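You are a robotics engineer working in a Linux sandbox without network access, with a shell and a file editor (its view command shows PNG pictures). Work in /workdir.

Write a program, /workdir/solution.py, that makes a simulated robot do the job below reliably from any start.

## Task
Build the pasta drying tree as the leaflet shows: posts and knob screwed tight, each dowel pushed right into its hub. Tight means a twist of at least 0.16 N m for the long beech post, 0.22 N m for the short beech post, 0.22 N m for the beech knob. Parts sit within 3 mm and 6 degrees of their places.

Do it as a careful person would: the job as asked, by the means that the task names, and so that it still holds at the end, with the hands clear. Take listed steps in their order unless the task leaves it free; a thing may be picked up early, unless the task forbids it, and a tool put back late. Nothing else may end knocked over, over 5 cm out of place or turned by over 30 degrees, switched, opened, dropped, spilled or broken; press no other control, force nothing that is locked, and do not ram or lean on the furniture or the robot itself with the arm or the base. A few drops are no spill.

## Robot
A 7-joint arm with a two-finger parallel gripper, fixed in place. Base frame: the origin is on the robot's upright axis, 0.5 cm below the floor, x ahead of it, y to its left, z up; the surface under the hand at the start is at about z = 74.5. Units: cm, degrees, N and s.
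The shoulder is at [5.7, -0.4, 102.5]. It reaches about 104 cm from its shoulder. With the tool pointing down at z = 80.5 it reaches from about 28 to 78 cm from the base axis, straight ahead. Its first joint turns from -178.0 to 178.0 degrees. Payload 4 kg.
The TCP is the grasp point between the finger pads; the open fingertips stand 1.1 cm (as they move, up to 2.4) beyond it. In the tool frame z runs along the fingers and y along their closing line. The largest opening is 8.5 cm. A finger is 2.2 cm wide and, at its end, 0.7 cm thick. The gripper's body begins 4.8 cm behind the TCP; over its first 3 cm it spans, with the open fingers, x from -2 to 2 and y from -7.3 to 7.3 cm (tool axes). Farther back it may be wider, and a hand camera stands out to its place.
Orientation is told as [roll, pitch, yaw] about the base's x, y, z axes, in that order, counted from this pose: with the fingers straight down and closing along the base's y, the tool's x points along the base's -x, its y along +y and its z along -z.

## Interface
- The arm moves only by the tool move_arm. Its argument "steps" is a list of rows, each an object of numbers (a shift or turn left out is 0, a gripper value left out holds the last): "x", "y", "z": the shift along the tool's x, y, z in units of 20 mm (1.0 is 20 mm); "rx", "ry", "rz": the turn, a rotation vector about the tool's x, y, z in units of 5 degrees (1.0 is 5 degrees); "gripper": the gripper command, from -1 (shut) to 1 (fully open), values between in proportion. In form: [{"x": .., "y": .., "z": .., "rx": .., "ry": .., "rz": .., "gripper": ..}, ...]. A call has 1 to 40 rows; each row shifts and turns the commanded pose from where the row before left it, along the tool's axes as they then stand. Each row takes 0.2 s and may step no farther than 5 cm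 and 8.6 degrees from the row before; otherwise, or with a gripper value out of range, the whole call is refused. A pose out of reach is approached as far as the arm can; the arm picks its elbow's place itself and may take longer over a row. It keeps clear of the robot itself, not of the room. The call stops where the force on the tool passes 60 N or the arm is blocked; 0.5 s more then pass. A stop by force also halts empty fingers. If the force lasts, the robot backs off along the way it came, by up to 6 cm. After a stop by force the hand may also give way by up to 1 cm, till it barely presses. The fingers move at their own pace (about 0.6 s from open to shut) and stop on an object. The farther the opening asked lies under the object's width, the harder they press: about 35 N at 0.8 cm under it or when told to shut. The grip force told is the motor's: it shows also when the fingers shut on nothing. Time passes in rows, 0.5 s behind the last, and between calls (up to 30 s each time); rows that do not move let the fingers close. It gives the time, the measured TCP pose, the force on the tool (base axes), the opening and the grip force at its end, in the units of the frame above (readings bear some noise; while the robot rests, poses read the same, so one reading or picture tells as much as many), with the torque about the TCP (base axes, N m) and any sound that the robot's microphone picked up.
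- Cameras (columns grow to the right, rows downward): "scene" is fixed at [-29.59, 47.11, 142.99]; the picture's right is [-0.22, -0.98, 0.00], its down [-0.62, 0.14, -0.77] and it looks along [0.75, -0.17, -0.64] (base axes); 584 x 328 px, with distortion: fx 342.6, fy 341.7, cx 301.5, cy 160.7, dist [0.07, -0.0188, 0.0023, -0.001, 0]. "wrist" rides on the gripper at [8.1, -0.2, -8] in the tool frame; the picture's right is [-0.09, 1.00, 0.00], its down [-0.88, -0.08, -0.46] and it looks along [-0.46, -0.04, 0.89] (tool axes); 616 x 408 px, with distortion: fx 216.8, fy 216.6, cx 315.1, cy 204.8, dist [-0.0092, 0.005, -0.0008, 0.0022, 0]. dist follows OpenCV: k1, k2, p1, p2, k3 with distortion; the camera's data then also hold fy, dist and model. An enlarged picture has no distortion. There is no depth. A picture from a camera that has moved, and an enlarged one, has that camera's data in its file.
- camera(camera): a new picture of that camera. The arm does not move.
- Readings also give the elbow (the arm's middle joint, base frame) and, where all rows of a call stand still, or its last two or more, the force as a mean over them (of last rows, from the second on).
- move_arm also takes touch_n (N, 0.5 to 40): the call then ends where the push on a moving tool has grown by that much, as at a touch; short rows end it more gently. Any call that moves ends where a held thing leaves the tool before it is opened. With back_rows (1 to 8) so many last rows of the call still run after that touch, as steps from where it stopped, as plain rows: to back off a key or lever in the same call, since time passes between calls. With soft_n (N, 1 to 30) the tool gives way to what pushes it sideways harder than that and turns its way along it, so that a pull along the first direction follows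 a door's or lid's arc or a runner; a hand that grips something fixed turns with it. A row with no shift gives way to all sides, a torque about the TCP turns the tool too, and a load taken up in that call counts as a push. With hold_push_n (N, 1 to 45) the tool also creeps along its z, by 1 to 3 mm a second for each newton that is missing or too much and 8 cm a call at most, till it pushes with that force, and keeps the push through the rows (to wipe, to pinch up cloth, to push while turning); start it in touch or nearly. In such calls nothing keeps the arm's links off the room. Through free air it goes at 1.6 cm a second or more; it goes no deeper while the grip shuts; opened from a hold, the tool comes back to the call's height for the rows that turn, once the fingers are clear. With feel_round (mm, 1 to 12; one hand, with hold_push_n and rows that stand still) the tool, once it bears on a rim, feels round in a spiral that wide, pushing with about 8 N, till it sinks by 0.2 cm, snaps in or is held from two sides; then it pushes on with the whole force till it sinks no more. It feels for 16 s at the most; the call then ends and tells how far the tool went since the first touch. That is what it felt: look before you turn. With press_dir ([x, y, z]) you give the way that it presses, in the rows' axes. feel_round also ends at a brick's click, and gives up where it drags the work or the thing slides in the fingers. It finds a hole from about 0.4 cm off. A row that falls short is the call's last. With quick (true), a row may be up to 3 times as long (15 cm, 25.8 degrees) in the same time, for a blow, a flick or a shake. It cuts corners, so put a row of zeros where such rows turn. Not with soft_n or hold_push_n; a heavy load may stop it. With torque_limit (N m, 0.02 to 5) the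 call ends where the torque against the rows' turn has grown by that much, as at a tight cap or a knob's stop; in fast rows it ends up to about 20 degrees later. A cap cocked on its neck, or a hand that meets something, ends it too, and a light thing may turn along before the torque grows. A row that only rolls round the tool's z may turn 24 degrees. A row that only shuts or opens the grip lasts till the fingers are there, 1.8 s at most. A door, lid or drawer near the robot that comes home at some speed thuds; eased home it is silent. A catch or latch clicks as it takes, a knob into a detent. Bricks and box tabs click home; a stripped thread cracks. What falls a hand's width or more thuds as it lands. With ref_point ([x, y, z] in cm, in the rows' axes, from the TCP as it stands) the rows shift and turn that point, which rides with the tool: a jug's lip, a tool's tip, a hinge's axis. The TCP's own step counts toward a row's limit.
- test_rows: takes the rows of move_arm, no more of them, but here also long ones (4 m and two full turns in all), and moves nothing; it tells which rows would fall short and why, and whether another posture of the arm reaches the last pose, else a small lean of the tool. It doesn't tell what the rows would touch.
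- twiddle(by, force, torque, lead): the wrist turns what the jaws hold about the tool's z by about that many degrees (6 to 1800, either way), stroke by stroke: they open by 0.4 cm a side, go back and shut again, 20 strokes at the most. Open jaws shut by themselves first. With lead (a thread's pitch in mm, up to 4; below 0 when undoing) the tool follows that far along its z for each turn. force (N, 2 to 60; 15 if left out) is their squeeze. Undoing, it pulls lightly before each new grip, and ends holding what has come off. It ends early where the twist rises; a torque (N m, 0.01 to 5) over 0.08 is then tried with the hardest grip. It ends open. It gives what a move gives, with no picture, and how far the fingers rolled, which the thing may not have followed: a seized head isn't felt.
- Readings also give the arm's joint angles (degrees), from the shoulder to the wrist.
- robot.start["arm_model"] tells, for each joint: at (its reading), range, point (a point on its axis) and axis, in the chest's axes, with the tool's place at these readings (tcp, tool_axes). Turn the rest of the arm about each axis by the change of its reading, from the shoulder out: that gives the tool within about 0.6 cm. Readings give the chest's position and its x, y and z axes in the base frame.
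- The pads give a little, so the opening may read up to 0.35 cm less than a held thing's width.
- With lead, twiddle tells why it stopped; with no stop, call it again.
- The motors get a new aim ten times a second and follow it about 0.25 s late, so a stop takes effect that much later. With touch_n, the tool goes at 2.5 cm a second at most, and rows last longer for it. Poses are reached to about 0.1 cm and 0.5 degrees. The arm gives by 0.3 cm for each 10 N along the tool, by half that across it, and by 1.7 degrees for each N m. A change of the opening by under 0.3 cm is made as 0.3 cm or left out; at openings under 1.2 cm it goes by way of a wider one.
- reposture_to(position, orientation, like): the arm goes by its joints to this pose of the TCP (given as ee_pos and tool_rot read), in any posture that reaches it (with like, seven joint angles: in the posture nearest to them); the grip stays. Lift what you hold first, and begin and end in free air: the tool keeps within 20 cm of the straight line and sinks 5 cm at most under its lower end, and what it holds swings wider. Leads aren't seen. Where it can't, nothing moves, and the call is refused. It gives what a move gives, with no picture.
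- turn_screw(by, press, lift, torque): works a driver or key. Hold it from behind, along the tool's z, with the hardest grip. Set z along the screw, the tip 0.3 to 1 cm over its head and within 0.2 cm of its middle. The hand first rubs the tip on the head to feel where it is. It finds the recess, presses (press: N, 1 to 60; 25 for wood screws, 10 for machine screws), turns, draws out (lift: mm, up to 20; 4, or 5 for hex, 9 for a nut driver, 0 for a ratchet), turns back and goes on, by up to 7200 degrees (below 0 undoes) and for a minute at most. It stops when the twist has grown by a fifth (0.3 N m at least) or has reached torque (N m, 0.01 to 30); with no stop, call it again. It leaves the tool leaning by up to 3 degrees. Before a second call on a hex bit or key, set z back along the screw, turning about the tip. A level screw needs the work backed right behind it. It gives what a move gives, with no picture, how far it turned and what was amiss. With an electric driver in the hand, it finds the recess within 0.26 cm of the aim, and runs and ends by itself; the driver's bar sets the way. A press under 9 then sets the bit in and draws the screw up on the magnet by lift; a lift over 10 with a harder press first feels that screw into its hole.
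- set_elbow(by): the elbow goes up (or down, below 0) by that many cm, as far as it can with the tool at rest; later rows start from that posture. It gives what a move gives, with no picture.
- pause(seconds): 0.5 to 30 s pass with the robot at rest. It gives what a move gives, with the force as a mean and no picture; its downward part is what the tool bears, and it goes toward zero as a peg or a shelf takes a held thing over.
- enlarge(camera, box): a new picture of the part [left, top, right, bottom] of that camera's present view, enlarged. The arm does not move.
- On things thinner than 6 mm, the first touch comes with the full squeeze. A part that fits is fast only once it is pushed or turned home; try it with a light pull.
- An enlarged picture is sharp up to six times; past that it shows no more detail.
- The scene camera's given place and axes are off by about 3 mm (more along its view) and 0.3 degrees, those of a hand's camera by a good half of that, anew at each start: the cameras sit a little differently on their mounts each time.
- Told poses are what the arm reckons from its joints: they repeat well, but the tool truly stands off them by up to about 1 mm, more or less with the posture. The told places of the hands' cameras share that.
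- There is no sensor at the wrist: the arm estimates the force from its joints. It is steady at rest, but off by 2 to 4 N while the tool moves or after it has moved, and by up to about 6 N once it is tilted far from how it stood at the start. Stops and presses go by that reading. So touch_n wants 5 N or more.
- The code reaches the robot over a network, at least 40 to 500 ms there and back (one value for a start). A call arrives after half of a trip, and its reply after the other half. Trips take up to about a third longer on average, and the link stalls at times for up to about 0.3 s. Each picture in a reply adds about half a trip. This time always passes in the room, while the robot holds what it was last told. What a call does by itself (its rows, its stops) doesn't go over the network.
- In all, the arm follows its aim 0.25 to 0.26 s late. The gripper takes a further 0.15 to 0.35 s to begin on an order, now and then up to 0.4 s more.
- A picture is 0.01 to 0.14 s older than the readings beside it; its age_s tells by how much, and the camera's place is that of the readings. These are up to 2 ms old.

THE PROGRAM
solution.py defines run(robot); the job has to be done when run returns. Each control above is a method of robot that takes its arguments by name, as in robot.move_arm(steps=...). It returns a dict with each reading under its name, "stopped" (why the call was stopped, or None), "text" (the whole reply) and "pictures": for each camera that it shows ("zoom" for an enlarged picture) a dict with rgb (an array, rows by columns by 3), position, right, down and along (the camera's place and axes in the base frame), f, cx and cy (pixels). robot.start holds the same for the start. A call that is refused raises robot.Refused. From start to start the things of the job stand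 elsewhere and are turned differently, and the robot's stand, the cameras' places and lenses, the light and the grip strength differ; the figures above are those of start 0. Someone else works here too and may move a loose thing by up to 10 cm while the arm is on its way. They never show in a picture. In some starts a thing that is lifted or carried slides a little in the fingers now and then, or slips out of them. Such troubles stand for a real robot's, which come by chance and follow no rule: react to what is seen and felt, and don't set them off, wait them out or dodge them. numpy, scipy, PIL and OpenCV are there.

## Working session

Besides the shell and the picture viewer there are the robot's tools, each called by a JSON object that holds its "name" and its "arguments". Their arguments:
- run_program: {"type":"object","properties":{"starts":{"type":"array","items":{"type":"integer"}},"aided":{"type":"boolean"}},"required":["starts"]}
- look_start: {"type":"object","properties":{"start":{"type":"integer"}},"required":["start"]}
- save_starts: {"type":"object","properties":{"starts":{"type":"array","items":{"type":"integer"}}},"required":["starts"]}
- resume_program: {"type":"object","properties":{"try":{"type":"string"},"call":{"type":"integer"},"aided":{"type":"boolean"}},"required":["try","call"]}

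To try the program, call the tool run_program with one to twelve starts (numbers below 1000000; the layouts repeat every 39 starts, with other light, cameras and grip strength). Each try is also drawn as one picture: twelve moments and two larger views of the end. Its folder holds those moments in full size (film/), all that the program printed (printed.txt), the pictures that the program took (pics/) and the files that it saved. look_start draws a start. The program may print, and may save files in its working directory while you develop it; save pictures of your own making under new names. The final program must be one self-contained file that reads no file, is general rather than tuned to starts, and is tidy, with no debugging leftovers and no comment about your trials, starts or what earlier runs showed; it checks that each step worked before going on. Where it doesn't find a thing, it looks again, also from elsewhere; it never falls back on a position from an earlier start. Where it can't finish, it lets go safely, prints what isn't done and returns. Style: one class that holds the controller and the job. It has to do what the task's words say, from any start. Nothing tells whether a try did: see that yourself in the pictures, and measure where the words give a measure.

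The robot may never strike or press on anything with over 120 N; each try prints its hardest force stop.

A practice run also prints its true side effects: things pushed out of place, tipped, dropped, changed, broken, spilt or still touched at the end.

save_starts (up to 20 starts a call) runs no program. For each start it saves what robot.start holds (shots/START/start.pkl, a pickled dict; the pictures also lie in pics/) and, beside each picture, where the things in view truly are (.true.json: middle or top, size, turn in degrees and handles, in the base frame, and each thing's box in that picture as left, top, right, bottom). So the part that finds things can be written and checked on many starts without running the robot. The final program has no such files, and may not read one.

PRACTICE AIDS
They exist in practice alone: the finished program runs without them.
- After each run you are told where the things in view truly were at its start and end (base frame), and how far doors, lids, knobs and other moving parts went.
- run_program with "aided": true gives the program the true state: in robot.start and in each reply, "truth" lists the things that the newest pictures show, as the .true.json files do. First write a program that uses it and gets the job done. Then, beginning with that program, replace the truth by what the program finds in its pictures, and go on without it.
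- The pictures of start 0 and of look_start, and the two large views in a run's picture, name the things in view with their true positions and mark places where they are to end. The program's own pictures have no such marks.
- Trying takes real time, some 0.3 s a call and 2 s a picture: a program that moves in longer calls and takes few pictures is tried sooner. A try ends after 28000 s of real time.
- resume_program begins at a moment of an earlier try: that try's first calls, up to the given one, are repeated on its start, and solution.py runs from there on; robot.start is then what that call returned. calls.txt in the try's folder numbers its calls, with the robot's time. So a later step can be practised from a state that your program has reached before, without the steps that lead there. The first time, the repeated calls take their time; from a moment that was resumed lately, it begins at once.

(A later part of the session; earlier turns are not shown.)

```bash
cd /workdir && sed -n 900,1340p dev/main.py
```

```text
        self.loose.remove(part)
        self.glide(self.within_reach(shift(4.5 * Z) @ self.aim), 1.0)

    def release(self):
        """Lets go and draws the hand back."""
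        self.held = None
        self.grip(self.opening + 2)
        self.back_off(7)

    def resting_places(self, part, lane=()):
        """Poses in which a part can be left on a free and handy patch of the table, off the base's lane."""
        length, radius, stud = self.size(part.kind)
        extent = length / 2 + stud if self.slender(part.kind) else radius
        cells, span = self.ground.cells, norm((self.ground.cells - self.shoulder)[:, :2], axis=1)
        others = [other for other in [*self.tree, *self.loose, *self.racks, *lane] if other is not part]
        room = np.min([gaps(cells + height * Z, self.cylinders(others)).min(1) for height in (0, 14, 24)], 0)
        costs = (excess(extent + 4, room) + 2 * excess(extent + 3, self.ground.inland) + excess(np.abs(span - 49), 9)
                 + 0.02 * norm(cells - self.middle(part), axis=1))
        spot = cells[costs.argmin()]
        lying = [self.lying(part.kind, spot, heading, self.table) for heading in range(0, 360, 30)]
        standing = [shift([*spot[:2], self.table])]
        return standing if part.pose[2, 2] > 0.9 else lying if self.slender(part.kind) else standing + lying

    def put_down(self, goals):
        hold = self.carrying(goals)
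        self.travel(shift(4 * Z) @ hold.tool)
        self.glide(shift(-0.1 * Z) @ hold.tool, 0.4, touch_n=7)
        self.held.pose = hold.pose
        self.loose.append(self.held)
        self.release()

    def set_aside(self, part, lane=()):
        """Moves a part to a free and handy patch of the table; a stubby one is stood upright if it can be."""
        grips = SHAPES[part.kind].grips
        slants = (0, -12, 12, -24, 24) if self.slender(part.kind) else (68, 45, 24, 0, -24)
        grasps = [self.grasp(part.kind, *grip) for grip in grips[:1] + [(grips[-1][0], slant) for slant in slants]]
        grasps += [Record(**{**vars(grasp), "pose": grasp.pose @ turn(Z, 180)}) for grasp in grasps]
        goals = self.resting_places(part, lane)
        if not self.slender(part.kind) and self.plan_move(part, grasps, goals[:1]):
            del goals[1:]
        self.take(part, self.plan_move(part, grasps, goals))
        self.put_down(goals)

    def fetch(self, kind, goal):
        """Takes a part of this kind so that it can be brought to goal; it is laid anew first if need be."""
        for last_chance in (False, False, True):
            parts = [part for part in self.loose if part.kind == kind]
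            parts.sort(key=lambda part: (self.mistrust(part), norm(self.middle(part) - self.top(self.tree[0]))))
            for part in parts:
                plan = self.plan_move(part, self.grasps(kind), [goal])
                if plan:
                    return self.take(part, plan)
            if last_chance or not parts:
                raise RuntimeError(f"no {kind} is in sight and in reach")
            self.set_aside(parts[0])

    # ---------------------------------------------------------------- getting ready

    def unfold_arm(self):
        """Raises the hand over the table, with the elbow up and the wrist unwound."""
        goal = self.lookout(self.ahead)
        self.grip(WIDE_OPEN)
        self.follow(self.route(goal))
        self.command("set_elbow", by=20)
        if np.abs(self.angles - self.joints(goal)).max() > 60:
            orientation = Rotation.from_matrix((goal @ turn(Y, 180))[:3, :3]).as_euler("xyz", degrees=True)
            with suppress(self.robot.Refused):
                self.command("reposture_to", position=goal[:3, 3].tolist(), orientation=orientation.tolist(),
                             like=self.joints(goal).tolist())

    def search_base(self):
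        """Looks round for the base, trying the likely tints of the light."""
        views = []
        for offset in (0, 20, -20, 40, -40):
            self.travel(self.lookout(self.ahead + offset))
            views.append(self.picture())
            for cast in CASTS:
                self.neutral = cast
                for view in views:
                    self.sort_colours(view)
                base = self.find_base(self.chart(views), views, calibrate=True)
                if base:
                    self.ahead = bearing(self.top(base) - self.shoulder)
                    self.map_room(self.chart(views))
                    return base
        raise RuntimeError("the base is not in sight")

    def get_bearings(self):
        """Learns the light's tint, the parts' scale, the table's height and the camera's true place from the base."""
        self.unfold_arm()
        base = self.search_base()
        self.travel(self.above(self.top(base), 19))
        self.neutral = np.median(self.picture(self.top(base), 3).tint, (0, 1))
        views = []
        for height, spin in ((19, -90), (19, 90), (8, 90), (8, -90), (8, 0)):
            self.travel(self.above(self.top(base), height, spin))
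            views.append(self.portrait(base))
            if self.fit(base, views, 1.5, [1, 1, 1, 0, 0, 0], calibrate=True) < 0.7:
                raise RuntimeError("the base is not where it was")
        self.grip(3)
        self.glide(self.above(self.top(base), 4))
        if self.glide(self.above(self.top(base), 0.8), 0.15, touch_n=7):
            raise RuntimeError("the fingers did not feel the base")
        self.command("move_arm", steps=[{"z": 0}] * 6, hold_push_n=8)
        level = self.tool[2, 3] - fingertip(self.opening)
        self.back_off(6)
        self.grip(WIDE_OPEN)
        for _ in range(2):
            self.table = base.pose[2, 3] = level - self.size("base")[0]
            self.mount_error = np.eye(4)
            self.fit(base, views, 1.0, [1, 1, 0, 0, 0, 0], calibrate=True)
        self.tree = [base]
        for outlook in OUTLOOKS:
            self.survey(*outlook)
            if not any(self.missing(kind, self.tree + self.loose) for kind in SHAPES):
                break

    def choose_site(self):
        """Where the hand can get all round the tree, the base's lane to there, and the parts in that lane."""
        start, radius = self.middle(self.tree[0]), self.size("base")[1]
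        sites = np.vstack([start, self.ground.cells[self.ground.inland > radius + 2]])
        sites[:, 2] = start[2]
        lanes = start + np.linspace(0, 1, 12)[:, None, None] * (sites - start)
        distance, span = norm(sites - start, axis=1), norm((sites - self.shoulder)[:, :2], axis=1)
        costs = excess(np.abs(span - 44.5), 3.5) + 0.03 * distance + (distance > 0)
        costs += excess(22, gaps(sites, self.walls).min(1, initial=99))
        blocking = []
        for part in self.loose:
            room = gaps(lanes, self.cylinders([part])).min(2) - radius
            blocking.append(room.min(0) < np.minimum(3.5 if "dowel" in part.kind else 2.2, room[0] - 0.1))
            costs += blocking[-1] * (100 if "dowel" in part.kind else 1.5)
            if "dowel" in part.kind:
                costs += 0.3 * excess(25, norm(sites - self.middle(part), axis=1))
        best = costs.argmin()
        lane = [new_part("base", shift([*spot[:2], self.table])) for spot in lanes[:, best]]
        return lane, [part for part, blocks in zip(self.loose, blocking) if blocks[best]]

    def place_base(self):
        """Slides the base by its stud to where the hand can get all round the tree."""
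        if self.held:
            self.put_down(self.resting_places(self.held))
        base = self.tree[0]
        lane, in_the_way = self.choose_site()
        site = self.top(lane[-1])
        if norm(site - self.top(base)) < 1:
            return
        for part in in_the_way:
            self.set_aside(part, lane)
        height = fingertip(0.8) + 0.3
        spin = (bearing(site - self.top(base)) - bearing(self.top(base) - self.shoulder)) % 180 - 90
        self.reach_round(base, Record(width=0.8, opening=3), self.above(self.top(base), height, spin))
        self.grip(0)
        if self.opening > 0.3:
            self.glide(shift(site - self.top(base)) @ self.aim, 0.5, touch_n=35)
        self.release()
        self.shift_tree(self.tool[:3, 3] - self.top(base))
        self.grip(WIDE_OPEN)
        self.look_at(base, 0.6)
        if norm(site - self.top(base)) > 2:
            raise RuntimeError("the base did not come along")

    # ---------------------------------------------------------------- the trunk

    def stack(self, kind):
        """Sets the next part of the trunk on its stud and, if it has a thread, screws it tight."""
        seat = shift(self.top(self.tree[-1]))
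        if not self.missing(kind, self.loose):
            self.fetch(kind, seat)
        if self.held:
            self.set_on_stud()
        elif not self.mounted(kind):
            # A part that is nowhere on the table may have slipped onto its stud.
            self.tree.append(new_part(kind, seat))
        part = self.tree[-1]
        self.travel(self.above(self.top(part), 8))
        self.grip(WIDE_OPEN)
        try:
            self.look_at(part, 0.3)
        except RuntimeError:
            self.tree.pop()
            raise
        if SHAPES[kind].thread:
            self.screw_tight(part)

    def set_on_stud(self):
        part, below = self.held, self.tree[-1]
        stud = max(self.top(other)[2] + self.size(other.kind)[2] for other in self.tree) - self.top(below)[2]
        thread = SHAPES[part.kind].thread * self.scale
        hang = excess(apply(self.in_hand, self.balls(part.kind)[:, :3])[:, 2].max(), 0)
        self.travel(self.above(self.top(below), stud + hang + 5) @ shift([-5, 7, 0]))
        self.look_at(below, 0.3)
        seat = shift(self.top(below))
        self.travel(shift((stud + 2) * Z) @ self.carrying([seat]).tool)
        self.look_at_held()
        self.trim(self.aligned(self.tool, shift((stud + 0.6) * Z) @ seat))
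        self.trim(self.aligned(self.tool, shift((stud + 0.4) * Z) @ seat))
        self.glide(self.aligned(self.aim, shift((thread - 0.4) * Z) @ seat), 0.15, touch_n=7)
        caught = seat[2, 3] + (thread + 0.2 if thread else 0.6)
        down = (-self.tool[2, :3]).tolist()
        if thread:
            self.follow([self.aim] * 6, hold_push_n=8, press_dir=down)
        if part.pose[2, 3] > caught:
            self.command("move_arm", steps=[{"z": 0}] * 3, hold_push_n=8, feel_round=3, press_dir=down)
        if part.pose[2, 3] > caught:
            self.glide(shift((stud + 2) * Z) @ self.aim, 0.5)
            raise RuntimeError(f"the {part.kind} did not go onto its stud")
        if thread and self.in_hand[2, 2] < -0.9:
            # Held from above, it can be started on its thread, so that it cannot topple when it is let go.
            self.aim = self.tool
            self.follow(part.pose @ turn(Z, np.arange(-7, -150, -7)) @ inv(self.in_hand), hold_push_n=8)
        part.pose = shift(thread * Z) @ seat
        self.tree.append(part)
        self.release()

    def screw_tight(self, part):
        """Turns a part from above till the wrist has met the tightening twist twice running."""
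        grasp = self.grasp(part.kind, *SHAPES[part.kind].grips[0])
        self.reach_round(part, grasp, self.above(part.pose[:3, 3], grasp.pose[2, 3]))
        stops = 0
        # A light base may turn on the table before the full twist is reached.
        for torque in 4 * [TIGHT] + 4 * [TIGHT_ENOUGH]:
            reply = self.command("twiddle", by=900, force=20, torque=torque, lead=THREAD_LEAD)
            stops = stops + 1 if "torque asked for" in str(reply["stopped"]) else 0
            if stops == 2 or self.opening < 1:
                break
        self.release()
        if stops < 2:
            raise RuntimeError(f"the {part.kind} does not come tight")
        seat = self.top(self.tree[-2])
        part.pose = shift(seat)
        self.grip(WIDE_OPEN)
        self.look_at(part, 0.4)
        if part.pose[2, 3] > seat[2] + 0.3:
            raise RuntimeError(f"the {part.kind} has not come down onto its seat")

    # ---------------------------------------------------------------- the branches

    def face(self, hub, heading, distance=11):
        """Looks at a hub through the open fingers from the side that heading points to."""
        self.travel(shift(self.middle(hub)) @ turn(Z, heading) @ shift([distance, 0, 5.5]) @ turn(Y, 6) @ turn(X, 180))
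        self.grip(WIDE_OPEN)
        return self.portrait(hub)

    def find_holes(self, hub):
        """Measures a hub from three sides and finds which way its holes point."""
        count, (length, radius, _) = SHAPES[hub.kind].holes, self.size(hub.kind)
        views = [self.face(hub, bearing(hub.pose[:3, 3] - self.shoulder) + side) for side in (-90, 0, 90)]
        hub.holes = 0
        self.fit(hub, views, 1.0, [0.3, 0.3, 0.2, 0, 0, 0])
        angles = np.radians(np.arange(360))
        spokes = np.column_stack([np.cos(angles), np.sin(angles), 0 * angles]) @ hub.pose[:3, :3].T
        belt = self.middle(hub) + radius * spokes
        phase = 0
        for view in views:
            bare = ~np.isin(self.labels_at(view, belt[None])[0], (SHAPES[hub.kind].colour, HIDDEN))
            facing = (unit(self.eye(view) - belt) * spokes).sum(1) > 0.35
            phase += np.exp(1j * count * angles[bare & facing]).sum()
        hub.pose, hub.holes = hub.pose @ turn(Z, np.angle(phase, deg=True) / count), count
        if abs(phase) < 20 or self.fit(hub, views, 0.4, [0.1, 0.1, 0.1, 0, 0, 3]) < 0.6:
            hub.holes = 0
            raise RuntimeError(f"the holes of the {hub.kind} are not to be seen")
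        for hole, dowel in hub.dowels.items():
            dowel.pose = self.socket(hub, hole, excess(self.shortfall(hub, hole), 0))

    def check_branch(self, hub, hole):
        """Measures the dowel in a hole: by how much it stands short of home, and whether it hangs loose."""
        dowel = hub.dowels[hole]
        expected = excess(self.shortfall(hub, hole), 0)
        # From this distance the dowel's end shows against the base, not against the floor.
        view = self.face(hub, bearing(dowel.pose[:3, 2]), max(11, 0.85 * self.size(dowel.kind)[0]))
        if self.fit(hub, [view], 0.8, [0.2, 0.2, 0.02, 0, 0, 0.5]) < 0.45:
            raise RuntimeError(f"the {hub.kind} is not where it was")
        dowel.pose = self.socket(hub, hole, expected)
        views = [self.picture(self.top(dowel), 2.5)]
        self.travel(min((self.aim @ shift(aside * Y) for aside in (-7, 7)), key=self.strain))
        views.append(self.picture(self.top(dowel), 2.5))
        if self.fit(dowel, views, 1.2, [0, 0, 1, 1, 2, 0], dowel.pose) < 0.45:
            self.tree.remove(hub.dowels.pop(hole))
            raise RuntimeError(f"the {dowel.kind} has not stayed in its hole")
        return self.shortfall(hub, hole), np.degrees(dowel.pose[2, 2]) < -1.2

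    def shortfall(self, hub, hole):
        return apply(inv(self.socket(hub, hole)), hub.dowels[hole].pose[:3, 3])[2]

    def hole_picture(self, hub, hole):
        return self.picture(self.socket(hub, hole, HOLE_DEPTH * self.scale)[:3, 3], 1.8)

    def look_at_hole(self, hub, hole):
        if self.fit(hub, [self.hole_picture(hub, hole)], 0.6, [0.1, 0.1, 0.02, 0, 0, 0.3]) < 0.45:
            raise RuntimeError(f"the {hub.kind} is not where it was")

    def enter_hole(self, hub, hole):
        """Brings the held dowel into line with a hole and its tip just inside."""
        depth = HOLE_DEPTH * self.scale
        stand_off = self.socket(hub, hole, depth + 2.4)
        # Beside the hole the tip shows against the hub's plain colour.
        beside = self.in_hand[:3, :3] @ [1.2, 1.55 * self.scale, 0]
        self.travel(self.carrying([stand_off]).tool @ shift(beside))
        self.look_at_held()
        self.trim(self.aligned(self.tool, stand_off))
        self.look_at_hole(hub, hole)
        for gap in (0.5, 0.2):
            self.trim(self.aligned(self.tool, self.socket(hub, hole, depth + gap)))
        hub.dowels[hole] = self.held
        self.tree.append(self.held)
        self.glide(self.aligned(self.aim, self.socket(hub, hole, depth - 0.3)), 0.2)

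    def lean(self, hub, hole, expected):
        """How far a hole has gone back because the dowel's push tilts the tree about the base's far edge."""
        upright, socket = hub.pose, self.socket(hub, hole)
        arm = socket[:3, 3] - self.tree[0].pose[:3, 3] + self.size("base")[1] * socket[:3, 2]
        hinge, view = shift(-arm) @ socket, self.hole_picture(hub, hole)
        hub.pose = hinge @ turn(Y, np.degrees(expected / arm[2])) @ inv(hinge) @ upright
        self.fit(hub, [view], 0.6, [0, 0.1, 0, 0, 0.7, 0], hinge)
        moved, hub.pose = self.socket(hub, hole), upright
        return -apply(inv(socket), moved[:3, 3])[2]

    def twist(self, feed):
        """Feeds the held dowel along its axis while twisting it to and fro; a straight push would tip the tree.

        Where the arm cannot swing all the way to one side, the swing is cut down on that side.
        """
        start, share = self.aim @ self.in_hand, np.linspace(0, 1, 17)[1:]
        for _ in range(4):
            angles = np.interp(share, [0, 0.25, 0.75, 1], [0, *self.swing, 0])
            if self.follow(start @ shift(np.outer(-feed * share, Z)) @ turn(Z, angles) @ inv(self.in_hand)):
                return
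            reached = turning(inv(start) @ self.held.pose)[2]
            self.swing[int(reached < 0)] = 0.7 * reached
            self.glide(start @ inv(self.in_hand), 0.3)
        raise RuntimeError(f"the arm cannot twist the {self.held.kind}")

    def draw_out(self, hub, hole):
        """Twists the held dowel out of a hole and lifts it clear."""
        for _ in np.arange(self.shortfall(hub, hole), HOLE_DEPTH * self.scale + 1, 0.28):
            self.twist(-0.28)
        self.tree.remove(hub.dowels.pop(hole))
        self.glide(shift(1.5 * self.held.pose[:3, 2]) @ self.aim)
        self.glide(shift(6 * Z) @ self.aim)

    def twist_home(self, hub, hole):
        """Works the held dowel in till it goes no deeper and the tree begins to give way, then lets go."""
        dowel, mouth = self.held, HOLE_DEPTH * self.scale - 0.4
        short, lean = self.shortfall(hub, hole), 0
        # Held by the very fingertips, a dowel would roll out where the hole gets tight; it is gripped anew there.
        enough = 0.8 if norm(inv(self.in_hand)[:2, 3]) > 1.6 else -0.35
        for cycle in range(14):
            self.twist(np.clip(short + 0.3, 0.3, 0.45) - max(lean, 0))
            lean = self.lean(hub, hole, lean)
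            before, short = short, self.shortfall(hub, hole) + lean
            home = short < 0.3 and before - short < 0.06 and lean > 0.13
            if home or short < enough or (cycle > 2 and short > mouth):
                break
        if short > mouth:
            self.draw_out(hub, hole)
            raise RuntimeError(f"the {dowel.kind} did not enter its hole")
        self.glide(shift(excess(lean, 0.05) * dowel.pose[:3, 2] + 0.06 * Z) @ self.aim, 0.1)
        self.release()

    def add_branch(self, kind, hub_kind, rank):
        """Fills one hole of a hub; the holes nearest to and farthest from the arm get the handiest dowels."""
        hub = self.mounted(hub_kind)
        if not hub.holes:
            self.find_holes(hub)
        if len(hub.dowels) <= rank:
            hole = max(set(range(hub.holes)) - set(hub.dowels),
                       key=lambda free: abs(self.socket(hub, free)[:3, 2] @ (hub.pose[:3, 3] - self.shoulder)))
            if not self.held:
                self.fetch(kind, self.socket(hub, hole, 1.0))
            self.enter_hole(hub, hole)
            self.twist_home(hub, hole)
        hole, dowel = list(hub.dowels.items())[-1]
        gap, loose = self.check_branch(hub, hole)
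        for tolerance in (0.15, 0.25):
            if gap > tolerance or loose:
                self.seize(dowel, self.plan_move(dowel, self.grasps(kind), [dowel.pose]))
                self.look_at_hole(hub, hole)
                if loose and gap < 0.3:
                    self.draw_out(hub, hole)
                    self.enter_hole(hub, hole)
                self.twist_home(hub, hole)
                gap, loose = self.check_branch(hub, hole)
        if gap > 0.25:
            raise RuntimeError(f"the {kind} is not right in")

    # ---------------------------------------------------------------- the job

    def recover(self, attempt):
        """Gets the hand clear after a mishap and takes stock anew."""
        if self.held in self.tree:
            self.held = None
        if not self.held:
            self.grip(max(self.opening, 2.4))
        self.back_off(5)
        if self.held and attempt % 2 == 0:
            self.put_down(self.resting_places(self.held))
        if not self.held:
            self.grip(WIDE_OPEN)
        if self.tree:
            self.survey(*OUTLOOKS[(attempt - 1) % 3])

    def persist(self, step, *arguments):
        """Tries a step till it works, a few times at most; tells whether it did."""
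        for attempt in range(ATTEMPTS):
            try:
                if attempt:
                    self.recover(attempt)
                if self.angles[1] < -10 and not self.held:
                    self.unfold_arm()
                step(*arguments)
                return True
            except (RuntimeError, self.robot.Refused) as trouble:
                print(f"Trouble: {trouble}.")
        return False

    def withdraw(self):
        if self.held in self.tree:
            self.release()
        if self.held:
            self.put_down(self.resting_places(self.held))
        self.travel(self.lookout(self.ahead))

    def build(self):
        steps = [("find the parts", self.get_bearings), ("place the base", self.place_base)]
        steps += [(f"mount the {kind}", self.stack, kind) for kind in TRUNK]
        steps += [(f"push in {kind} {rank + 1}", self.add_branch, kind, hub, rank)
                  for kind, hub in BRANCHES for rank in range(SHAPES[hub].holes)]
        while steps and self.persist(*steps[0][1:]):
            del steps[0]
        self.persist(self.withdraw)
        print(f"Not done: {', '.join(name for name, *_ in steps)}." if steps else "The tree is built.")


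def run(robot):
    TreeBuilder(robot).build()
```

```bash
cd /workdir && grep . runs/042_start829/printed.txt | cut -c1-200; tail -60 runs/042_start829/calls.txt | cut -c1-260
```

```text
Trouble: the arm was stopped on its way.
Trouble: the arm was stopped on its way.
Trouble: the arm was stopped on its way.
Trouble: the arm was stopped on its way.
Trouble: the arm was stopped on its way.
Trouble: the arm was stopped on its way.
Not done: push in short dowel 1, push in short dowel 2, push in short dowel 3, push in short dowel 4, push in short dowel 5, push in long dowel 1, push in long dowel 2, push in long dowel 3, push in l
190 859.9 s twiddle
191 861.1 s move_arm
192 863.1 s move_arm
193 864.3 s move_arm
194 864.4 s enlarge
195 867.0 s set_elbow
196 870.9 s move_arm
197 871.0 s enlarge
198 877.5 s move_arm
199 877.6 s enlarge
200 885.0 s move_arm
201 885.1 s enlarge
202 887.3 s set_elbow
203 895.3 s move_arm
204 895.4 s enlarge
205 897.8 s move_arm
206 899.8 s move_arm
207 903.4 s move_arm
208 903.6 s enlarge
209 905.2 s move_arm
210 907.2 s move_arm
211 914.8 s move_arm
212 915.0 s enlarge
213 915.1 s enlarge
214 917.2 s move_arm
215 917.3 s enlarge
216 919.4 s move_arm
217 920.6 s move_arm
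218 922.2 s move_arm
219 923.0 s move_arm
220 924.2 s move_arm
221 928.2 s move_arm
222 928.4 s enlarge
223 932.3 s move_arm
224 932.5 s enlarge
225 936.4 s move_arm
226 936.5 s enlarge
227 938.0 s move_arm
228 940.5 s move_arm
229 942.6 s move_arm
230 944.0 s move_arm
231 945.8 s move_arm
232 947.5 s move_arm
233 953.1 s move_arm
234 955.4 s move_arm
235 956.3 s set_elbow
236 957.1 s move_arm
237 958.3 s move_arm
238 959.2 s set_elbow
239 960.6 s move_arm
240 962.0 s move_arm
241 963.0 s set_elbow
242 964.0 s move_arm
243 965.2 s move_arm
244 966.1 s set_elbow
245 966.9 s move_arm
246 969.5 s move_arm
247 971.1 s set_elbow
248 978.2 s reposture_to
249 979.6 s move_arm
```

```bash
cd /workdir && cat dev/mk.py && cat dev/harness.py 2>/dev/null | head -150; ls dev
```

```text
import sys
# mk.py [state=file] [stop=name] [v=1] [extra=file]
o=dict(a.split('=') for a in sys.argv[1:])
s=open('/workdir/dev/main.py').read()+open('/workdir/dev/harness.py').read()
s+='STATE=%r\nSTOP=%r\nVERBOSE=%s\nKEEP=1\n'%(open(o['state']).read() if 'state' in o else None,o.get('stop'),o.get('v',0))
if 'extra' in o: s+=open(o['extra']).read()
compile(s,'s','exec');open('/workdir/solution.py','w').write(s)


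# ======================= development harness =======================
import pickle, time, base64, zlib, traceback
np.set_printoptions(precision=2, suppress=True, linewidth=220)
class Spy:
    def __init__(s, robot):
        s._r = robot; s.start = robot.start; s.Refused = robot.Refused; s.n = 0; s.truth = []; s.clock = 0; s.last = robot.start
    def __getattr__(s, name):
        def call(**kw):
            s.n += 1
            r = getattr(s._r, name)(**kw)
            if r.get('truth'): s.truth = r['truth']
            s.clock = r.get('clock', s.clock)
            if 'ee_pos' in r: s.last = r
            if name == 'set_elbow': return r
            if name not in ('move_arm', 'enlarge', 'camera') or r.get('stopped') or 'out of reach' in r['text'] or 'heard' in r['text'] or 'hold_push_n' in kw:
                extra = [l[:150] for l in r['text'].split('\n') if any(w in l for w in ('heard', 'rolled', 'reach', 'stopped', 'felt', 'strokes'))]
                print(f'   #{s.n} t{s.clock:.0f} {name}', np.array(r['ee_pos']), 'F', np.round(r['contact_force']), 'q', np.round(r['joint angles']).astype(int), extra)
            if 'feel_round' in kw: print('   FEEL', [l for l in r['text'].split('\n') if not l.startswith(('ee_', 'tool_', 'joint', 'elbow', 'chest', 'clock', 'gripper', 'moment', 'contact'))])
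            return r
        return call
class Dev(TreeBuilder):
    quiet = False; shots = 0
    def say(s, *a): print(f'   #{s.robot.n} t{s.robot.clock:.0f}', *a)
    def terr(s, p):
        L, _, stud = s.size(p.kind); c = apply(p.pose, (L + stud) / 2 * Z)
        ts = [t for t in s.robot.truth if t['name'].replace('beech ', '').replace('marble ', '') == p.kind]
        if not ts: return ''
        t = min(ts, key=lambda t: norm(c - t['centre'])); o = 'ERR %s tilt %s/%.1f' % (c - t['centre'], t['tilt'], np.degrees(np.arccos(np.clip(p.pose[2, 2], -1, 1))))
        if p.holes: n = 360 / p.holes; o += ' yaw %.1f' % ((bearing(p.pose[:3, 0]) - t['yaw'] + n / 2) % n - n / 2)
        if p.kind == 'base': o += ' S %.3f/%.3f' % (s.scale, t['size'][0] / 17)
        return o
    def draw(s, v, parts):
        im = v.rgb[..., ::-1].clip(0, 255).astype(np.uint8).copy()
        for p in parts:
            e = s.edges(p, v, .15)
            for (x, y), f, n in zip(s.project(v, e.points), e.found, e.seen):
                if 0 <= x < im.shape[1] - 1 and 0 <= y < im.shape[0] - 1:
                    cv2.circle(im, (int(x + .5), int(y + .5)), int(e.pixel < .04), (255, 255, 0) if f else (0, 0, 255) if n else (255, 0, 255), -1)
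        return im
    def pad(s, im):
        k = min(616 / im.shape[1], 400 / im.shape[0]); im = cv2.resize(im, (int(im.shape[1] * k), int(im.shape[0] * k)), interpolation=cv2.INTER_AREA)
        return cv2.copyMakeBorder(im, 0, 400 - im.shape[0], 0, 616 - im.shape[1], 0)
    def fit(s, part, views, reach, slack, basis=None, calibrate=False):
        before = part.pose
        if s.quiet != 1 and KEEP:
            s.fits.append(dict(n=s.robot.n, kind=part.kind, pose=before, holes=part.holes, views=[v.id for v in views], args=(reach, slack, basis, calibrate), state=s.state(), truth=s.robot.truth))
        m = s.merit = super().fit(part, views, reach, slack, basis, calibrate)
        if not s.quiet:
            B = np.eye(3) if basis is None else basis[:3, :3]
            s.say('fit', part.kind, '%.2f' % m, 'd', (part.pose - before)[:3, 3] @ B, (turning(part.pose @ inv(before)) @ B).round(1), s.terr(part))
            cv2.imwrite('o%03d_%s.jpg' % (s.robot.n, part.kind.replace(' ', '')), np.hstack([s.pad(s.draw(v, [part])) for v in views[-2:]]))
        return m
    def view(s, picture):
        v = super().view(picture); v.id = s.robot.n
        if KEEP: s.pics[v.id] = ({**picture, 'rgb': cv2.imencode('.jpg', picture['rgb'][..., ::-1], [1, 97, cv2.IMWRITE_JPEG_SAMPLING_FACTOR, cv2.IMWRITE_JPEG_SAMPLING_FACTOR_444])[1]}, s.opening)
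        return v
    def find_parts(s, chart, views):
        s.quiet = True; f = super().find_parts(chart, views); s.quiet = False
        if KEEP: s.fits.append(dict(n=s.robot.n, kind='survey', views=[v.id for v in views], state=s.state(), truth=s.robot.truth))
        s.say('survey', len(f), 'missing', {k: s.missing(k, f + s.tree + [s.held] * bool(s.held)) for k in SHAPES if s.missing(k, f + s.tree + [s.held] * bool(s.held))})
        cv2.imwrite('o%03d_survey.jpg' % s.robot.n, np.hstack([s.draw(v, f + s.tree)[:400] for v in views]))
        return f
    def route(s, goal):
        t = time.time(); r = super().route(goal)
        if time.time() - t > 3: s.say('slow route %.0fs' % (time.time() - t))
        return r
    def travel(s, goal):
        super().travel(goal); d = inv(s.within_reach(goal)) @ s.tool
        if VERBOSE or norm(d[:3, 3]) > .4: s.say('at', s.tool[:3, 3].round(1), 'off', d[:3, 3], turning(d).round(1), 'q', s.angles.round().astype(int), s.joints(s.tool).round().astype(int))
    def trim(s, goal):
        super().trim(goal); d = inv(goal) @ s.tool
        if VERBOSE or norm(d[:3, 3]) > .1: s.say('trim off', d[:3, 3], turning(d).round(1))
    def plan_move(s, part, grasps, goals):
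        p = super().plan_move(part, grasps, goals)
        s.say('plan', part.kind, s.middle(part).round(1), p and ('cost %.2f' % p.cost, [g is p.grasp for g in grasps].index(True), s.joints(p.tool).round().astype(int).tolist()))
        return p
    def take(s, part, plan):
        super().take(part, plan); s.say('took', part.kind, s.opening, '%.2f' % plan.grasp.width, s.robot.last['gripper_force'])
    def lean(s, hub, hole, e):
        s.quiet = 2
        try: v = super().lean(hub, hole, e)
        finally: s.quiet = False
        s.say('SHORT %.2f/%.2f' % (v + s.shortfall(hub, hole), v), 'pos', apply(inv(s.socket(hub, hole)), s.held.pose[:3, 3]), 'F', (s.robot.last['contact_force'] @ s.socket(hub, hole)[:3, :3]).round(1), 'm %.2f' % s.merit, s.tgap(hub, s.held)); return v
    def tgap(s, hub, d):
        h = [t for t in s.robot.truth if t['name'] == hub.kind]; ds = [t for t in s.robot.truth if t['name'] == d.kind]
        if not (h and ds): return ''
        t = min(ds, key=lambda t: norm(s.middle(d) - t['centre']))
        return 'true %.2f' % (norm(np.subtract(t['centre'], h[0]['centre'])) - s.size(d.kind)[0] / 2 - (2.94 - HOLE_DEPTH) * s.scale)
    def check_branch(s, hub, hole):
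        v = super().check_branch(hub, hole); s.say('GAP %.2f' % v[0], s.tgap(hub, hub.dowels[hole]), 'pitch %.1f' % np.degrees(hub.dowels[hole].pose[2, 2])); return v
    def release(s):
        if s.held and s.held in s.tree and 'dowel' not in s.held.kind: s.say('SET', s.held.kind, (s.tool @ s.in_hand - s.held.pose)[:3, 3], 'F', s.robot.last['contact_force'])
        super().release()
    def state(s):
        return zlib.compress(pickle.dumps({k: v for k, v in vars(s).items() if k not in ('robot', 'lens', 'fits', 'pics', 'ground', 'done')}))
    def persist(s, step, *a):
        name = '_'.join([step.__name__, *map(str, a)]).replace(' ', '')
        if name in s.done and name != 'withdraw': return True
        if s.done and s.done[-1] == STOP: raise KeyboardInterrupt
        print('==', name, 'call', s.robot.n, 't %.0f real %.0f' % (s.robot.clock, time.time() - T0))
        ok = super().persist(step, *a)
        if ok:
            s.done.append(name)
            open('state_%s_%d.b64' % (name, s.robot.n), 'wb').write(base64.b64encode(zlib.compress(pickle.dumps((s.state(), s.ground, s.done, {**s.lens, 'rgb': s.lens['rgb'] * 0}, s.robot.n)))))
        return ok
def run(robot):
    global T0
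    T0 = time.time(); spy = Spy(robot)
    if STATE:
        b = Dev.__new__(Dev); st, b.ground, b.done, b.lens, spy.n = pickle.loads(zlib.decompress(base64.b64decode(STATE)))
        vars(b).update(pickle.loads(zlib.decompress(st))); b.robot = spy; vars(b).setdefault('letdowns', [])
        for p in b.tree + b.loose: vars(p).setdefault('dowels', {})
    else:
        b = Dev(spy); b.done = []
    b.fits = []; b.pics = {}
    try: (globals().get('custom') or Dev.build)(b)
    except KeyboardInterrupt: pass
    except Exception: print('CRASH', traceback.format_exc()[-1200:])
    if KEEP: pickle.dump((b.fits, b.pics, b.lens), open('log.pkl', 'wb'))
    print('END calls', spy.n, 't %.0f real %.0f' % (spy.clock, time.time() - T0), 'mount', b.mount_error[:3, 3], turning(b.mount_error), b.neutral)
    print('\n' * 2600)
c1.py
cmp.py
col.py
col2.py
dv.py
e1.py
e10.py
e11.py
e12.py
e13.py
e2.py
e3.py
e4.py
e5.py
e6.py
e7.py
e8.py
e9.py
ed.py
geo1.py
geo2.py
hand.py
harness.py
held.py
lag.py
lg.sh
lib0.py
libB.py
main.py
main_026.py
main_028.py
main_034.py
main_037.py
main_039.py
main_042.py
main_v0.py
mk.py
off.py
out.sh
ov.py
p1.py
p2.py
p3.py
palm.py
plan_view.py
probe.py
rec.py
rect.py
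rg.sh
sheet.py
sm.py
stats.py
stats2.py
sv.py
t1.py
t10.py
t11.py
t12.py
t13.py
t14.py
t15.py
t16.py
t17.py
t18.py
t19.py
t2.py
t3.py
t4.py
t5.py
t6.py
t7.py
t8.py
t9.py
tile.py
x1.py
```

View /workdir/runs/042_start829/film.png

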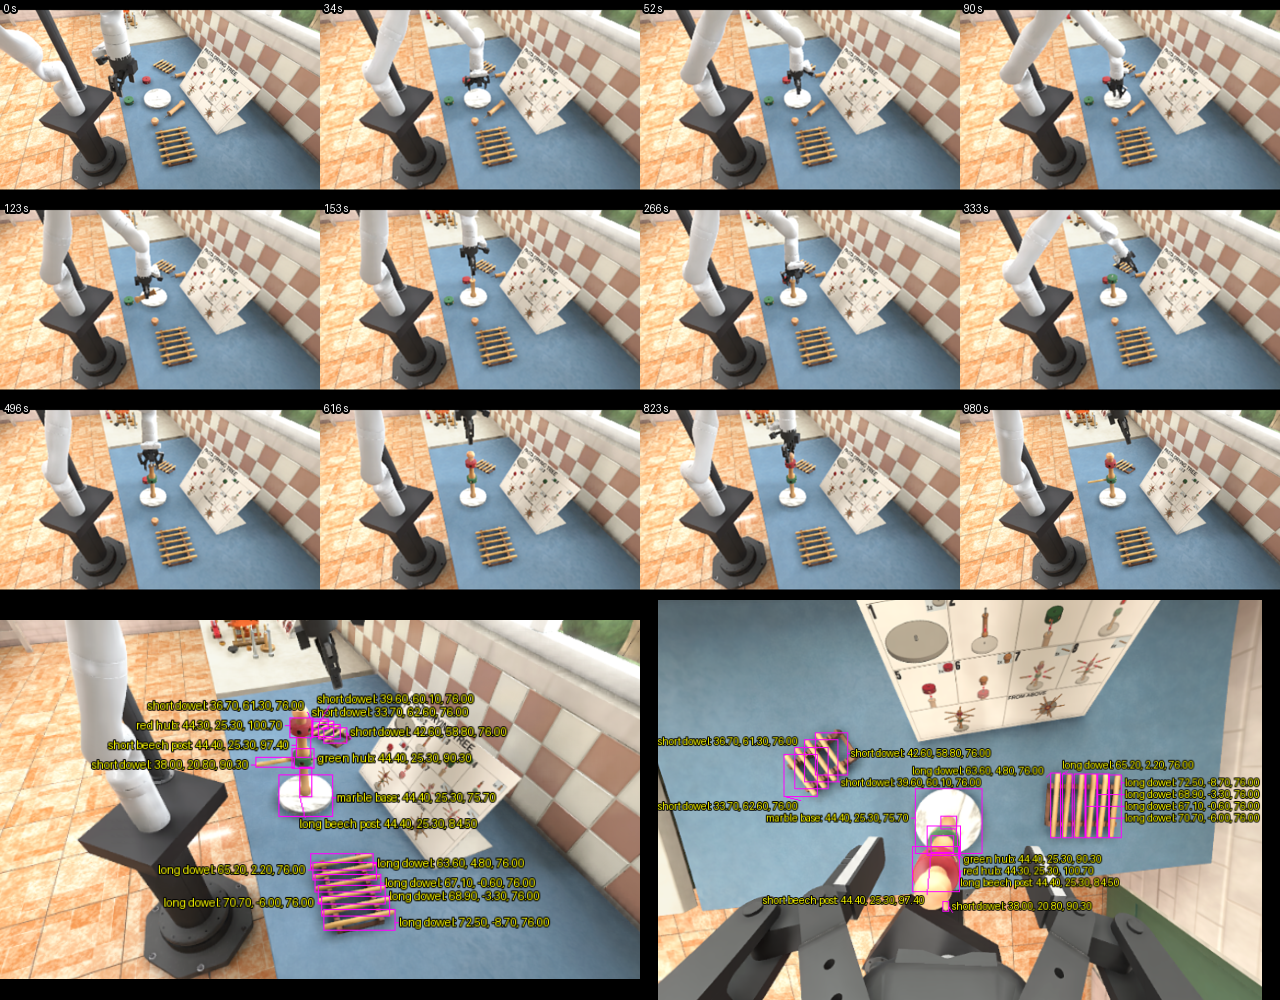

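```bash
cd /workdir && cat > solution.py <<'E'
def run(robot):
    print(robot.start['text'])
    r=robot.set_elbow(by=20); print(r['text'])
    r=robot.move_arm(steps=[{'z':-1}]*3); print(r['text'])
E
```

```text
(no output)
```

{"name": "resume_program", "arguments": {"try": "042_start829", "call": 233}}

```text
start 829: the program ran to its end; ended at 955 s after 2 calls; force stops 0; side effects: none; picture: runs/043_start829/film.png
truly, at the start (base frame, cm): marble base middle [47.8, 25.3, 75.7], turned -70.0 degrees; green hub middle [31.8, 16.9, 75.4], turned -140.0 degrees; short dowel middle [33.6, 62.6, 76.0], turned -23.0 degrees; short dowel middle [36.6, 61.3, 76.0], turned -23.0 degrees; short dowel middle [39.4, 60.2, 76.0], turned -23.0 degrees; short dowel middle [42.6, 58.9, 76.0], turned -23.0 degrees; short dowel middle [45.6, 57.6, 76.0], turned -23.0 degrees; red hub middle [33.6, 39.5, 75.4], turned 76.0 degrees; long dowel middle [63.6, 4.8, 76.0], turned -57.0 degrees; long dowel middle [65.2, 2.2, 76.0], turned -57.0 degrees; long dowel middle [67.1, -0.6, 76.0], turned -57.0 degrees; long dowel middle [68.9, -3.3, 76.0], turned -57.0 degrees; long dowel middle [70.7, -6.0, 76.0], turned -57.0 degrees; long dowel middle [72.5, -8.7, 76.0], turned -57.0 degrees; long beech post middle [60.8, 19.2, 75.8], turned -114.0 degrees; short beech post middle [53.0, 52.0, 75.8], turned -142.0 degrees
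truly, at the end (base frame, cm): marble base middle [44.4, 25.3, 75.7], turned -79.0 degrees; green hub middle [44.4, 25.3, 90.3], turned -145.0 degrees; short dowel middle [33.7, 62.6, 76.0], turned -23.0 degrees; short dowel middle [36.7, 61.3, 76.0], turned -23.0 degrees; short dowel middle [39.6, 60.1, 76.0], turned -23.0 degrees; short dowel middle [42.6, 58.8, 76.0], turned -23.0 degrees; short dowel middle [38.0, 20.8, 90.3], turned -55.0 degrees; red hub middle [44.3, 25.3, 100.7], turned 44.0 degrees; long dowel middle [63.6, 4.8, 76.0], turned -57.0 degrees; long dowel middle [65.2, 2.2, 76.0], turned -57.0 degrees; long dowel middle [67.1, -0.6, 76.0], turned -57.0 degrees; long dowel middle [68.9, -3.3, 76.0], turned -57.0 degrees; long dowel middle [70.7, -6.0, 76.0], turned -57.0 degrees; long dowel middle [72.5, -8.7, 76.0], turned -57.0 degrees; long beech post middle [44.4, 25.3, 84.5], turned -167.0 degrees; short beech post middle [44.4, 25.3, 97.4], turned -45.0 degrees
clock: 953.1
ee_pos: [34.93, 35.31, 115.69]
tool_rot: [-12.3, 2.2, 153.6]
contact_force: [1.8, -2.7, 0.5]
moment: [0.22, 0.19, 0.18]
gripper_width: 8.47
gripper_force: 0.0
joint angles: [175.3, -26.3, 94.0, 77.5, 31.4, 87.9, -102.0]
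elbow: [24.1, -0.3, 140.53]
out of reach, approached as far as the arm can: row 25 (row 25: joint 1 at its end (1 is at the shoulder); short by 0.5 cm and 3.0 degrees)
joints allow a turn about the tool's z of: [70.0, -280.0]
chest position: [0.01, -0.01, 102.48]
chest axes: [[1.0, 0.0, 0.0], [0.0, 1.0, 0.0], [0.0, 0.0, 1.0]]
clock: 954.1
ee_pos: [34.9, 35.31, 115.68]
tool_rot: [-12.3, 2.2, 153.5]
contact_force: [1.7, -2.9, 0.2]
moment: [0.23, 0.18, 0.17]
gripper_width: 8.47
gripper_force: 0.0
joint angles: [175.3, -26.3, 94.1, 77.5, 31.3, 87.8, -102.0]
elbow: [24.1, -0.3, 140.53]
out of reach, approached as far as the arm can: row 1
chest position: [0.01, -0.01, 102.48]
chest axes: [[1.0, 0.0, 0.0], [0.0, 1.0, 0.0], [0.0, 0.0, 1.0]]
clock: 955.3
ee_pos: [34.4, 34.36, 120.38]
tool_rot: [-12.5, 2.1, 153.6]
contact_force: [-0.1, 0.0, -0.6]
moment: [-0.08, -0.05, 0.08]
gripper_width: 8.47
gripper_force: 0.0
joint angles: [175.5, -22.6, 96.3, 69.8, 27.2, 94.1, -97.4]
elbow: [21.6, 0.01, 141.6]
out of reach, approached as far as the arm can: row 3 (row 3: joint 1 at its end (1 is at the shoulder); short by 1.2 cm and 0.0 degrees)
joints allow a turn about the tool's z of: [80.0, -280.0]
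chest position: [0.01, -0.01, 102.48]
chest axes: [[1.0, 0.0, 0.0], [0.0, 1.0, 0.0], [0.0, 0.0, 1.0]]
```

```bash
cd /workdir && python dev/mk.py v=1
```

```text
(no output)
```

{"name": "run_program", "arguments": {"starts": [725,829], "aided": true}}

```text
start 725: the program ran to its end; ended at 2189 s after 914 calls; force stops 8, the hardest at 98 N; side effects: tree long dowel is still touched; tree knob is still touched; picture: runs/044_start725/film.png
truly, at the start (base frame, cm): marble base middle [47.3, -17.4, 76.4], turned -99.0 degrees; green hub middle [40.2, -31.7, 76.1], turned -102.0 degrees; short dowel middle [58.8, 19.9, 76.7], turned -110.0 degrees; short dowel middle [57.7, 17.0, 76.7], turned -110.0 degrees; short dowel middle [56.7, 14.2, 76.7], turned -110.0 degrees; short dowel middle [55.7, 11.4, 76.7], turned -110.0 degrees; short dowel middle [54.6, 8.5, 76.7], turned -110.0 degrees; red hub middle [35.4, 4.6, 76.1], turned 3.0 degrees; long dowel middle [36.7, -44.1, 76.7], turned -62.0 degrees; long dowel middle [38.1, -46.8, 76.7], turned -62.0 degrees; long dowel middle [39.4, -49.2, 76.7], turned -62.0 degrees; long dowel middle [40.9, -52.1, 76.7], turned -62.0 degrees; long dowel middle [42.4, -54.7, 76.7], turned -62.0 degrees; long dowel middle [43.7, -57.2, 76.7], turned -62.0 degrees; long beech post middle [56.9, -29.3, 76.5], turned 73.0 degrees; short beech post middle [53.0, -3.2, 76.5], turned -175.0 degrees
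truly, at the end (base frame, cm): marble base middle [54.6, -21.5, 76.5], turned 49.0 degrees; green hub middle [54.8, -21.5, 90.1], turned 158.0 degrees; short dowel middle [58.2, -27.1, 90.0], turned -148.0 degrees; short dowel middle [48.7, -19.1, 90.1], turned 68.0 degrees; short dowel middle [55.3, -15.0, 90.1], turned -5.0 degrees; short dowel middle [61.1, -20.0, 90.0], turned -77.0 degrees; short dowel middle [50.5, -26.5, 90.0], turned 140.0 degrees; red hub middle [54.8, -21.6, 99.8], turned -151.0 degrees; long dowel middle [62.6, -17.4, 99.6], turned -62.0 degrees; long dowel middle [47.0, -25.9, 99.6], turned 118.0 degrees; long dowel middle [54.6, -30.5, 99.6], turned 179.0 degrees; long dowel middle [55.0, -12.8, 99.7], turned -1.0 degrees; long dowel middle [62.6, -26.5, 99.4], turned 62.0 degrees; long dowel middle [43.8, -57.4, 76.7], turned -61.0 degrees; long beech post middle [54.6, -21.5, 84.7], turned 105.0 degrees; short beech post middle [54.7, -21.6, 96.7], turned 101.0 degrees

start 829: the program ran to its end; ended at 1777 s after 710 calls; force stops 0; side effects: none; picture: runs/044_start829/film.png
truly, at the start (base frame, cm): marble base middle [47.8, 25.3, 75.7], turned -70.0 degrees; green hub middle [31.8, 16.9, 75.4], turned -140.0 degrees; short dowel middle [33.6, 62.6, 76.0], turned -23.0 degrees; short dowel middle [36.6, 61.3, 76.0], turned -23.0 degrees; short dowel middle [39.4, 60.2, 76.0], turned -23.0 degrees; short dowel middle [42.6, 58.9, 76.0], turned -23.0 degrees; short dowel middle [45.6, 57.6, 76.0], turned -23.0 degrees; red hub middle [33.6, 39.5, 75.4], turned 76.0 degrees; long dowel middle [63.6, 4.8, 76.0], turned -57.0 degrees; long dowel middle [65.2, 2.2, 76.0], turned -57.0 degrees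; long dowel middle [67.1, -0.6, 76.0], turned -57.0 degrees; long dowel middle [68.9, -3.3, 76.0], turned -57.0 degrees; long dowel middle [70.7, -6.0, 76.0], turned -57.0 degrees; long dowel middle [72.5, -8.7, 76.0], turned -57.0 degrees; long beech post middle [60.8, 19.2, 75.8], turned -114.0 degrees; short beech post middle [53.0, 52.0, 75.8], turned -142.0 degrees
truly, at the end (base frame, cm): marble base middle [45.1, 25.5, 75.7], turned -73.0 degrees; green hub middle [45.2, 25.5, 90.3], turned -141.0 degrees; short dowel middle [47.6, 18.9, 90.3], turned 20.0 degrees; short dowel middle [39.3, 29.2, 90.3], turned -122.0 degrees; short dowel middle [46.9, 32.2, 90.3], turned 165.0 degrees; short dowel middle [52.1, 25.8, 90.3], turned 93.0 degrees; short dowel middle [39.7, 21.1, 90.3], turned -52.0 degrees; red hub middle [45.1, 25.5, 100.7], turned 53.0 degrees; long dowel middle [50.9, 33.0, 100.6], turned -37.0 degrees; long dowel middle [39.3, 17.9, 100.7], turned 142.0 degrees; long dowel middle [54.5, 24.2, 100.6], turned -98.0 degrees; long dowel middle [35.7, 26.7, 100.7], turned 82.0 degrees; long dowel middle [41.6, 34.3, 100.8], turned 22.0 degrees; long dowel middle [48.7, 16.7, 100.7], turned -158.0 degrees; long beech post middle [45.1, 25.5, 84.5], turned -163.0 degrees; short beech post middle [45.1, 25.5, 97.4], turned -41.0 degrees
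```

```bash
cd /workdir && python dev/sm.py 044_start725 044_start829 2>&1 | cut -c1-220 | head -70
```

```text
-- 044_start725
get_bearings@0 ERR [.03 -.08 .07] S .937/.941 <16>
short0@175 g0/.27|112,3|70,3 G67/75p-7 g0/.00|39,1|3,12|1,27 G0/5p1
short1@234 g0/.42|119,7|88,9|59,7 G59/64p-9 g0/.28|39,7|9,9|-18,15|-23,26 G-1/0p-8
short3@331 g0/.28|109,0|73,8 G71/86p-11 g0/.02|50,1|15,14|-8,15|-13,24 G-7/17p-3
short4@387 g0/.14|89,0|38,1|0,1|-2,9|-3,21 G2/10p-17 g0/.06|112,3|80,3|50,7|16,11|-4,17|-5,31 G-1/1p4
long1@513 g0/.35|97,4|69,6 G61/72p-3 g0/.00|40,6|5,4|2,33 G-2/14p-3
long3@600 g0/.38|98,1|65,10 G66/73p-11 g0/.18|52,12|23,16|1,35|-1,34 G6/11p-1
long4@654 g0/.32|105,3|65,15|32,17|0,17|-3,34 G-12/2p-18 g0/.05|94,17|64,16 **red hub is not where it was.@732 <1> G115/118p-18 g0/.03|93,13|71,19|46,31|15,32|0,35|-7,28|-6,27 G-12/15p-15 g0/.04|120,48|118,48|128,49|130,
withdraw@873 {#874 stopped in row 39: the force on the } **arm was stopped on its way.@874 <1> {#886 stopped in row 30: the force on the } **arm was stopped on its way.@886 {#888 stopped in row 6: the force on the t} **a
gaps 0/5p1:5 -1/0p-8:7 -1/5p3:8 -7/17p-3:6 -1/1p4:11 8/11p-2:5 -2/14p-3:5 4/-3p3:5 6/11p-1:6 -12/15p-15:18
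-- 044_start829
get_bearings@0 ERR [-.16 -.07 .11] S 1.000/1.012 <16>
short0@192 g0/.69|110,2|81,2|47,5 G76/109p-3 g0/.46|50,3|7,7|-29,3|-39,20 G-5/9p-3
short1@255 g0/.46|120,1|86,2|50,5 G45/52p-16 g0/.01|27,2|-1,11|-3,27 G4/11p-3
short3@348 g0/.51|134,1|106,8|73,9 G64/60p-7 g0/.04|50,0|17,12|-5,19|-8,29 G4/10p2
short4@406 g0/.40|126,0|93,0|57,3 G56/77p-15 g0/.04|36,3|4,0|-14,5|-20,10|-24,29 G-10/4p-11
long0@465 g0/.29|115,2|74,3 G79/87p-9 g0/.01|47,1|2,11|0,23 G4/9p-3
withdraw@709 **The tree is built.@710 END calls 710 t 1777 real 2066 
gaps -5/9p-3:7 4/11p-3:6 4/5p4:6 4/10p2:7 -10/4p-11:8 4/9p-3:5 -2/9p0:6 7/20p-6:5 9/10p-3:6 10/12p9:6 -6/12p-2:6
```

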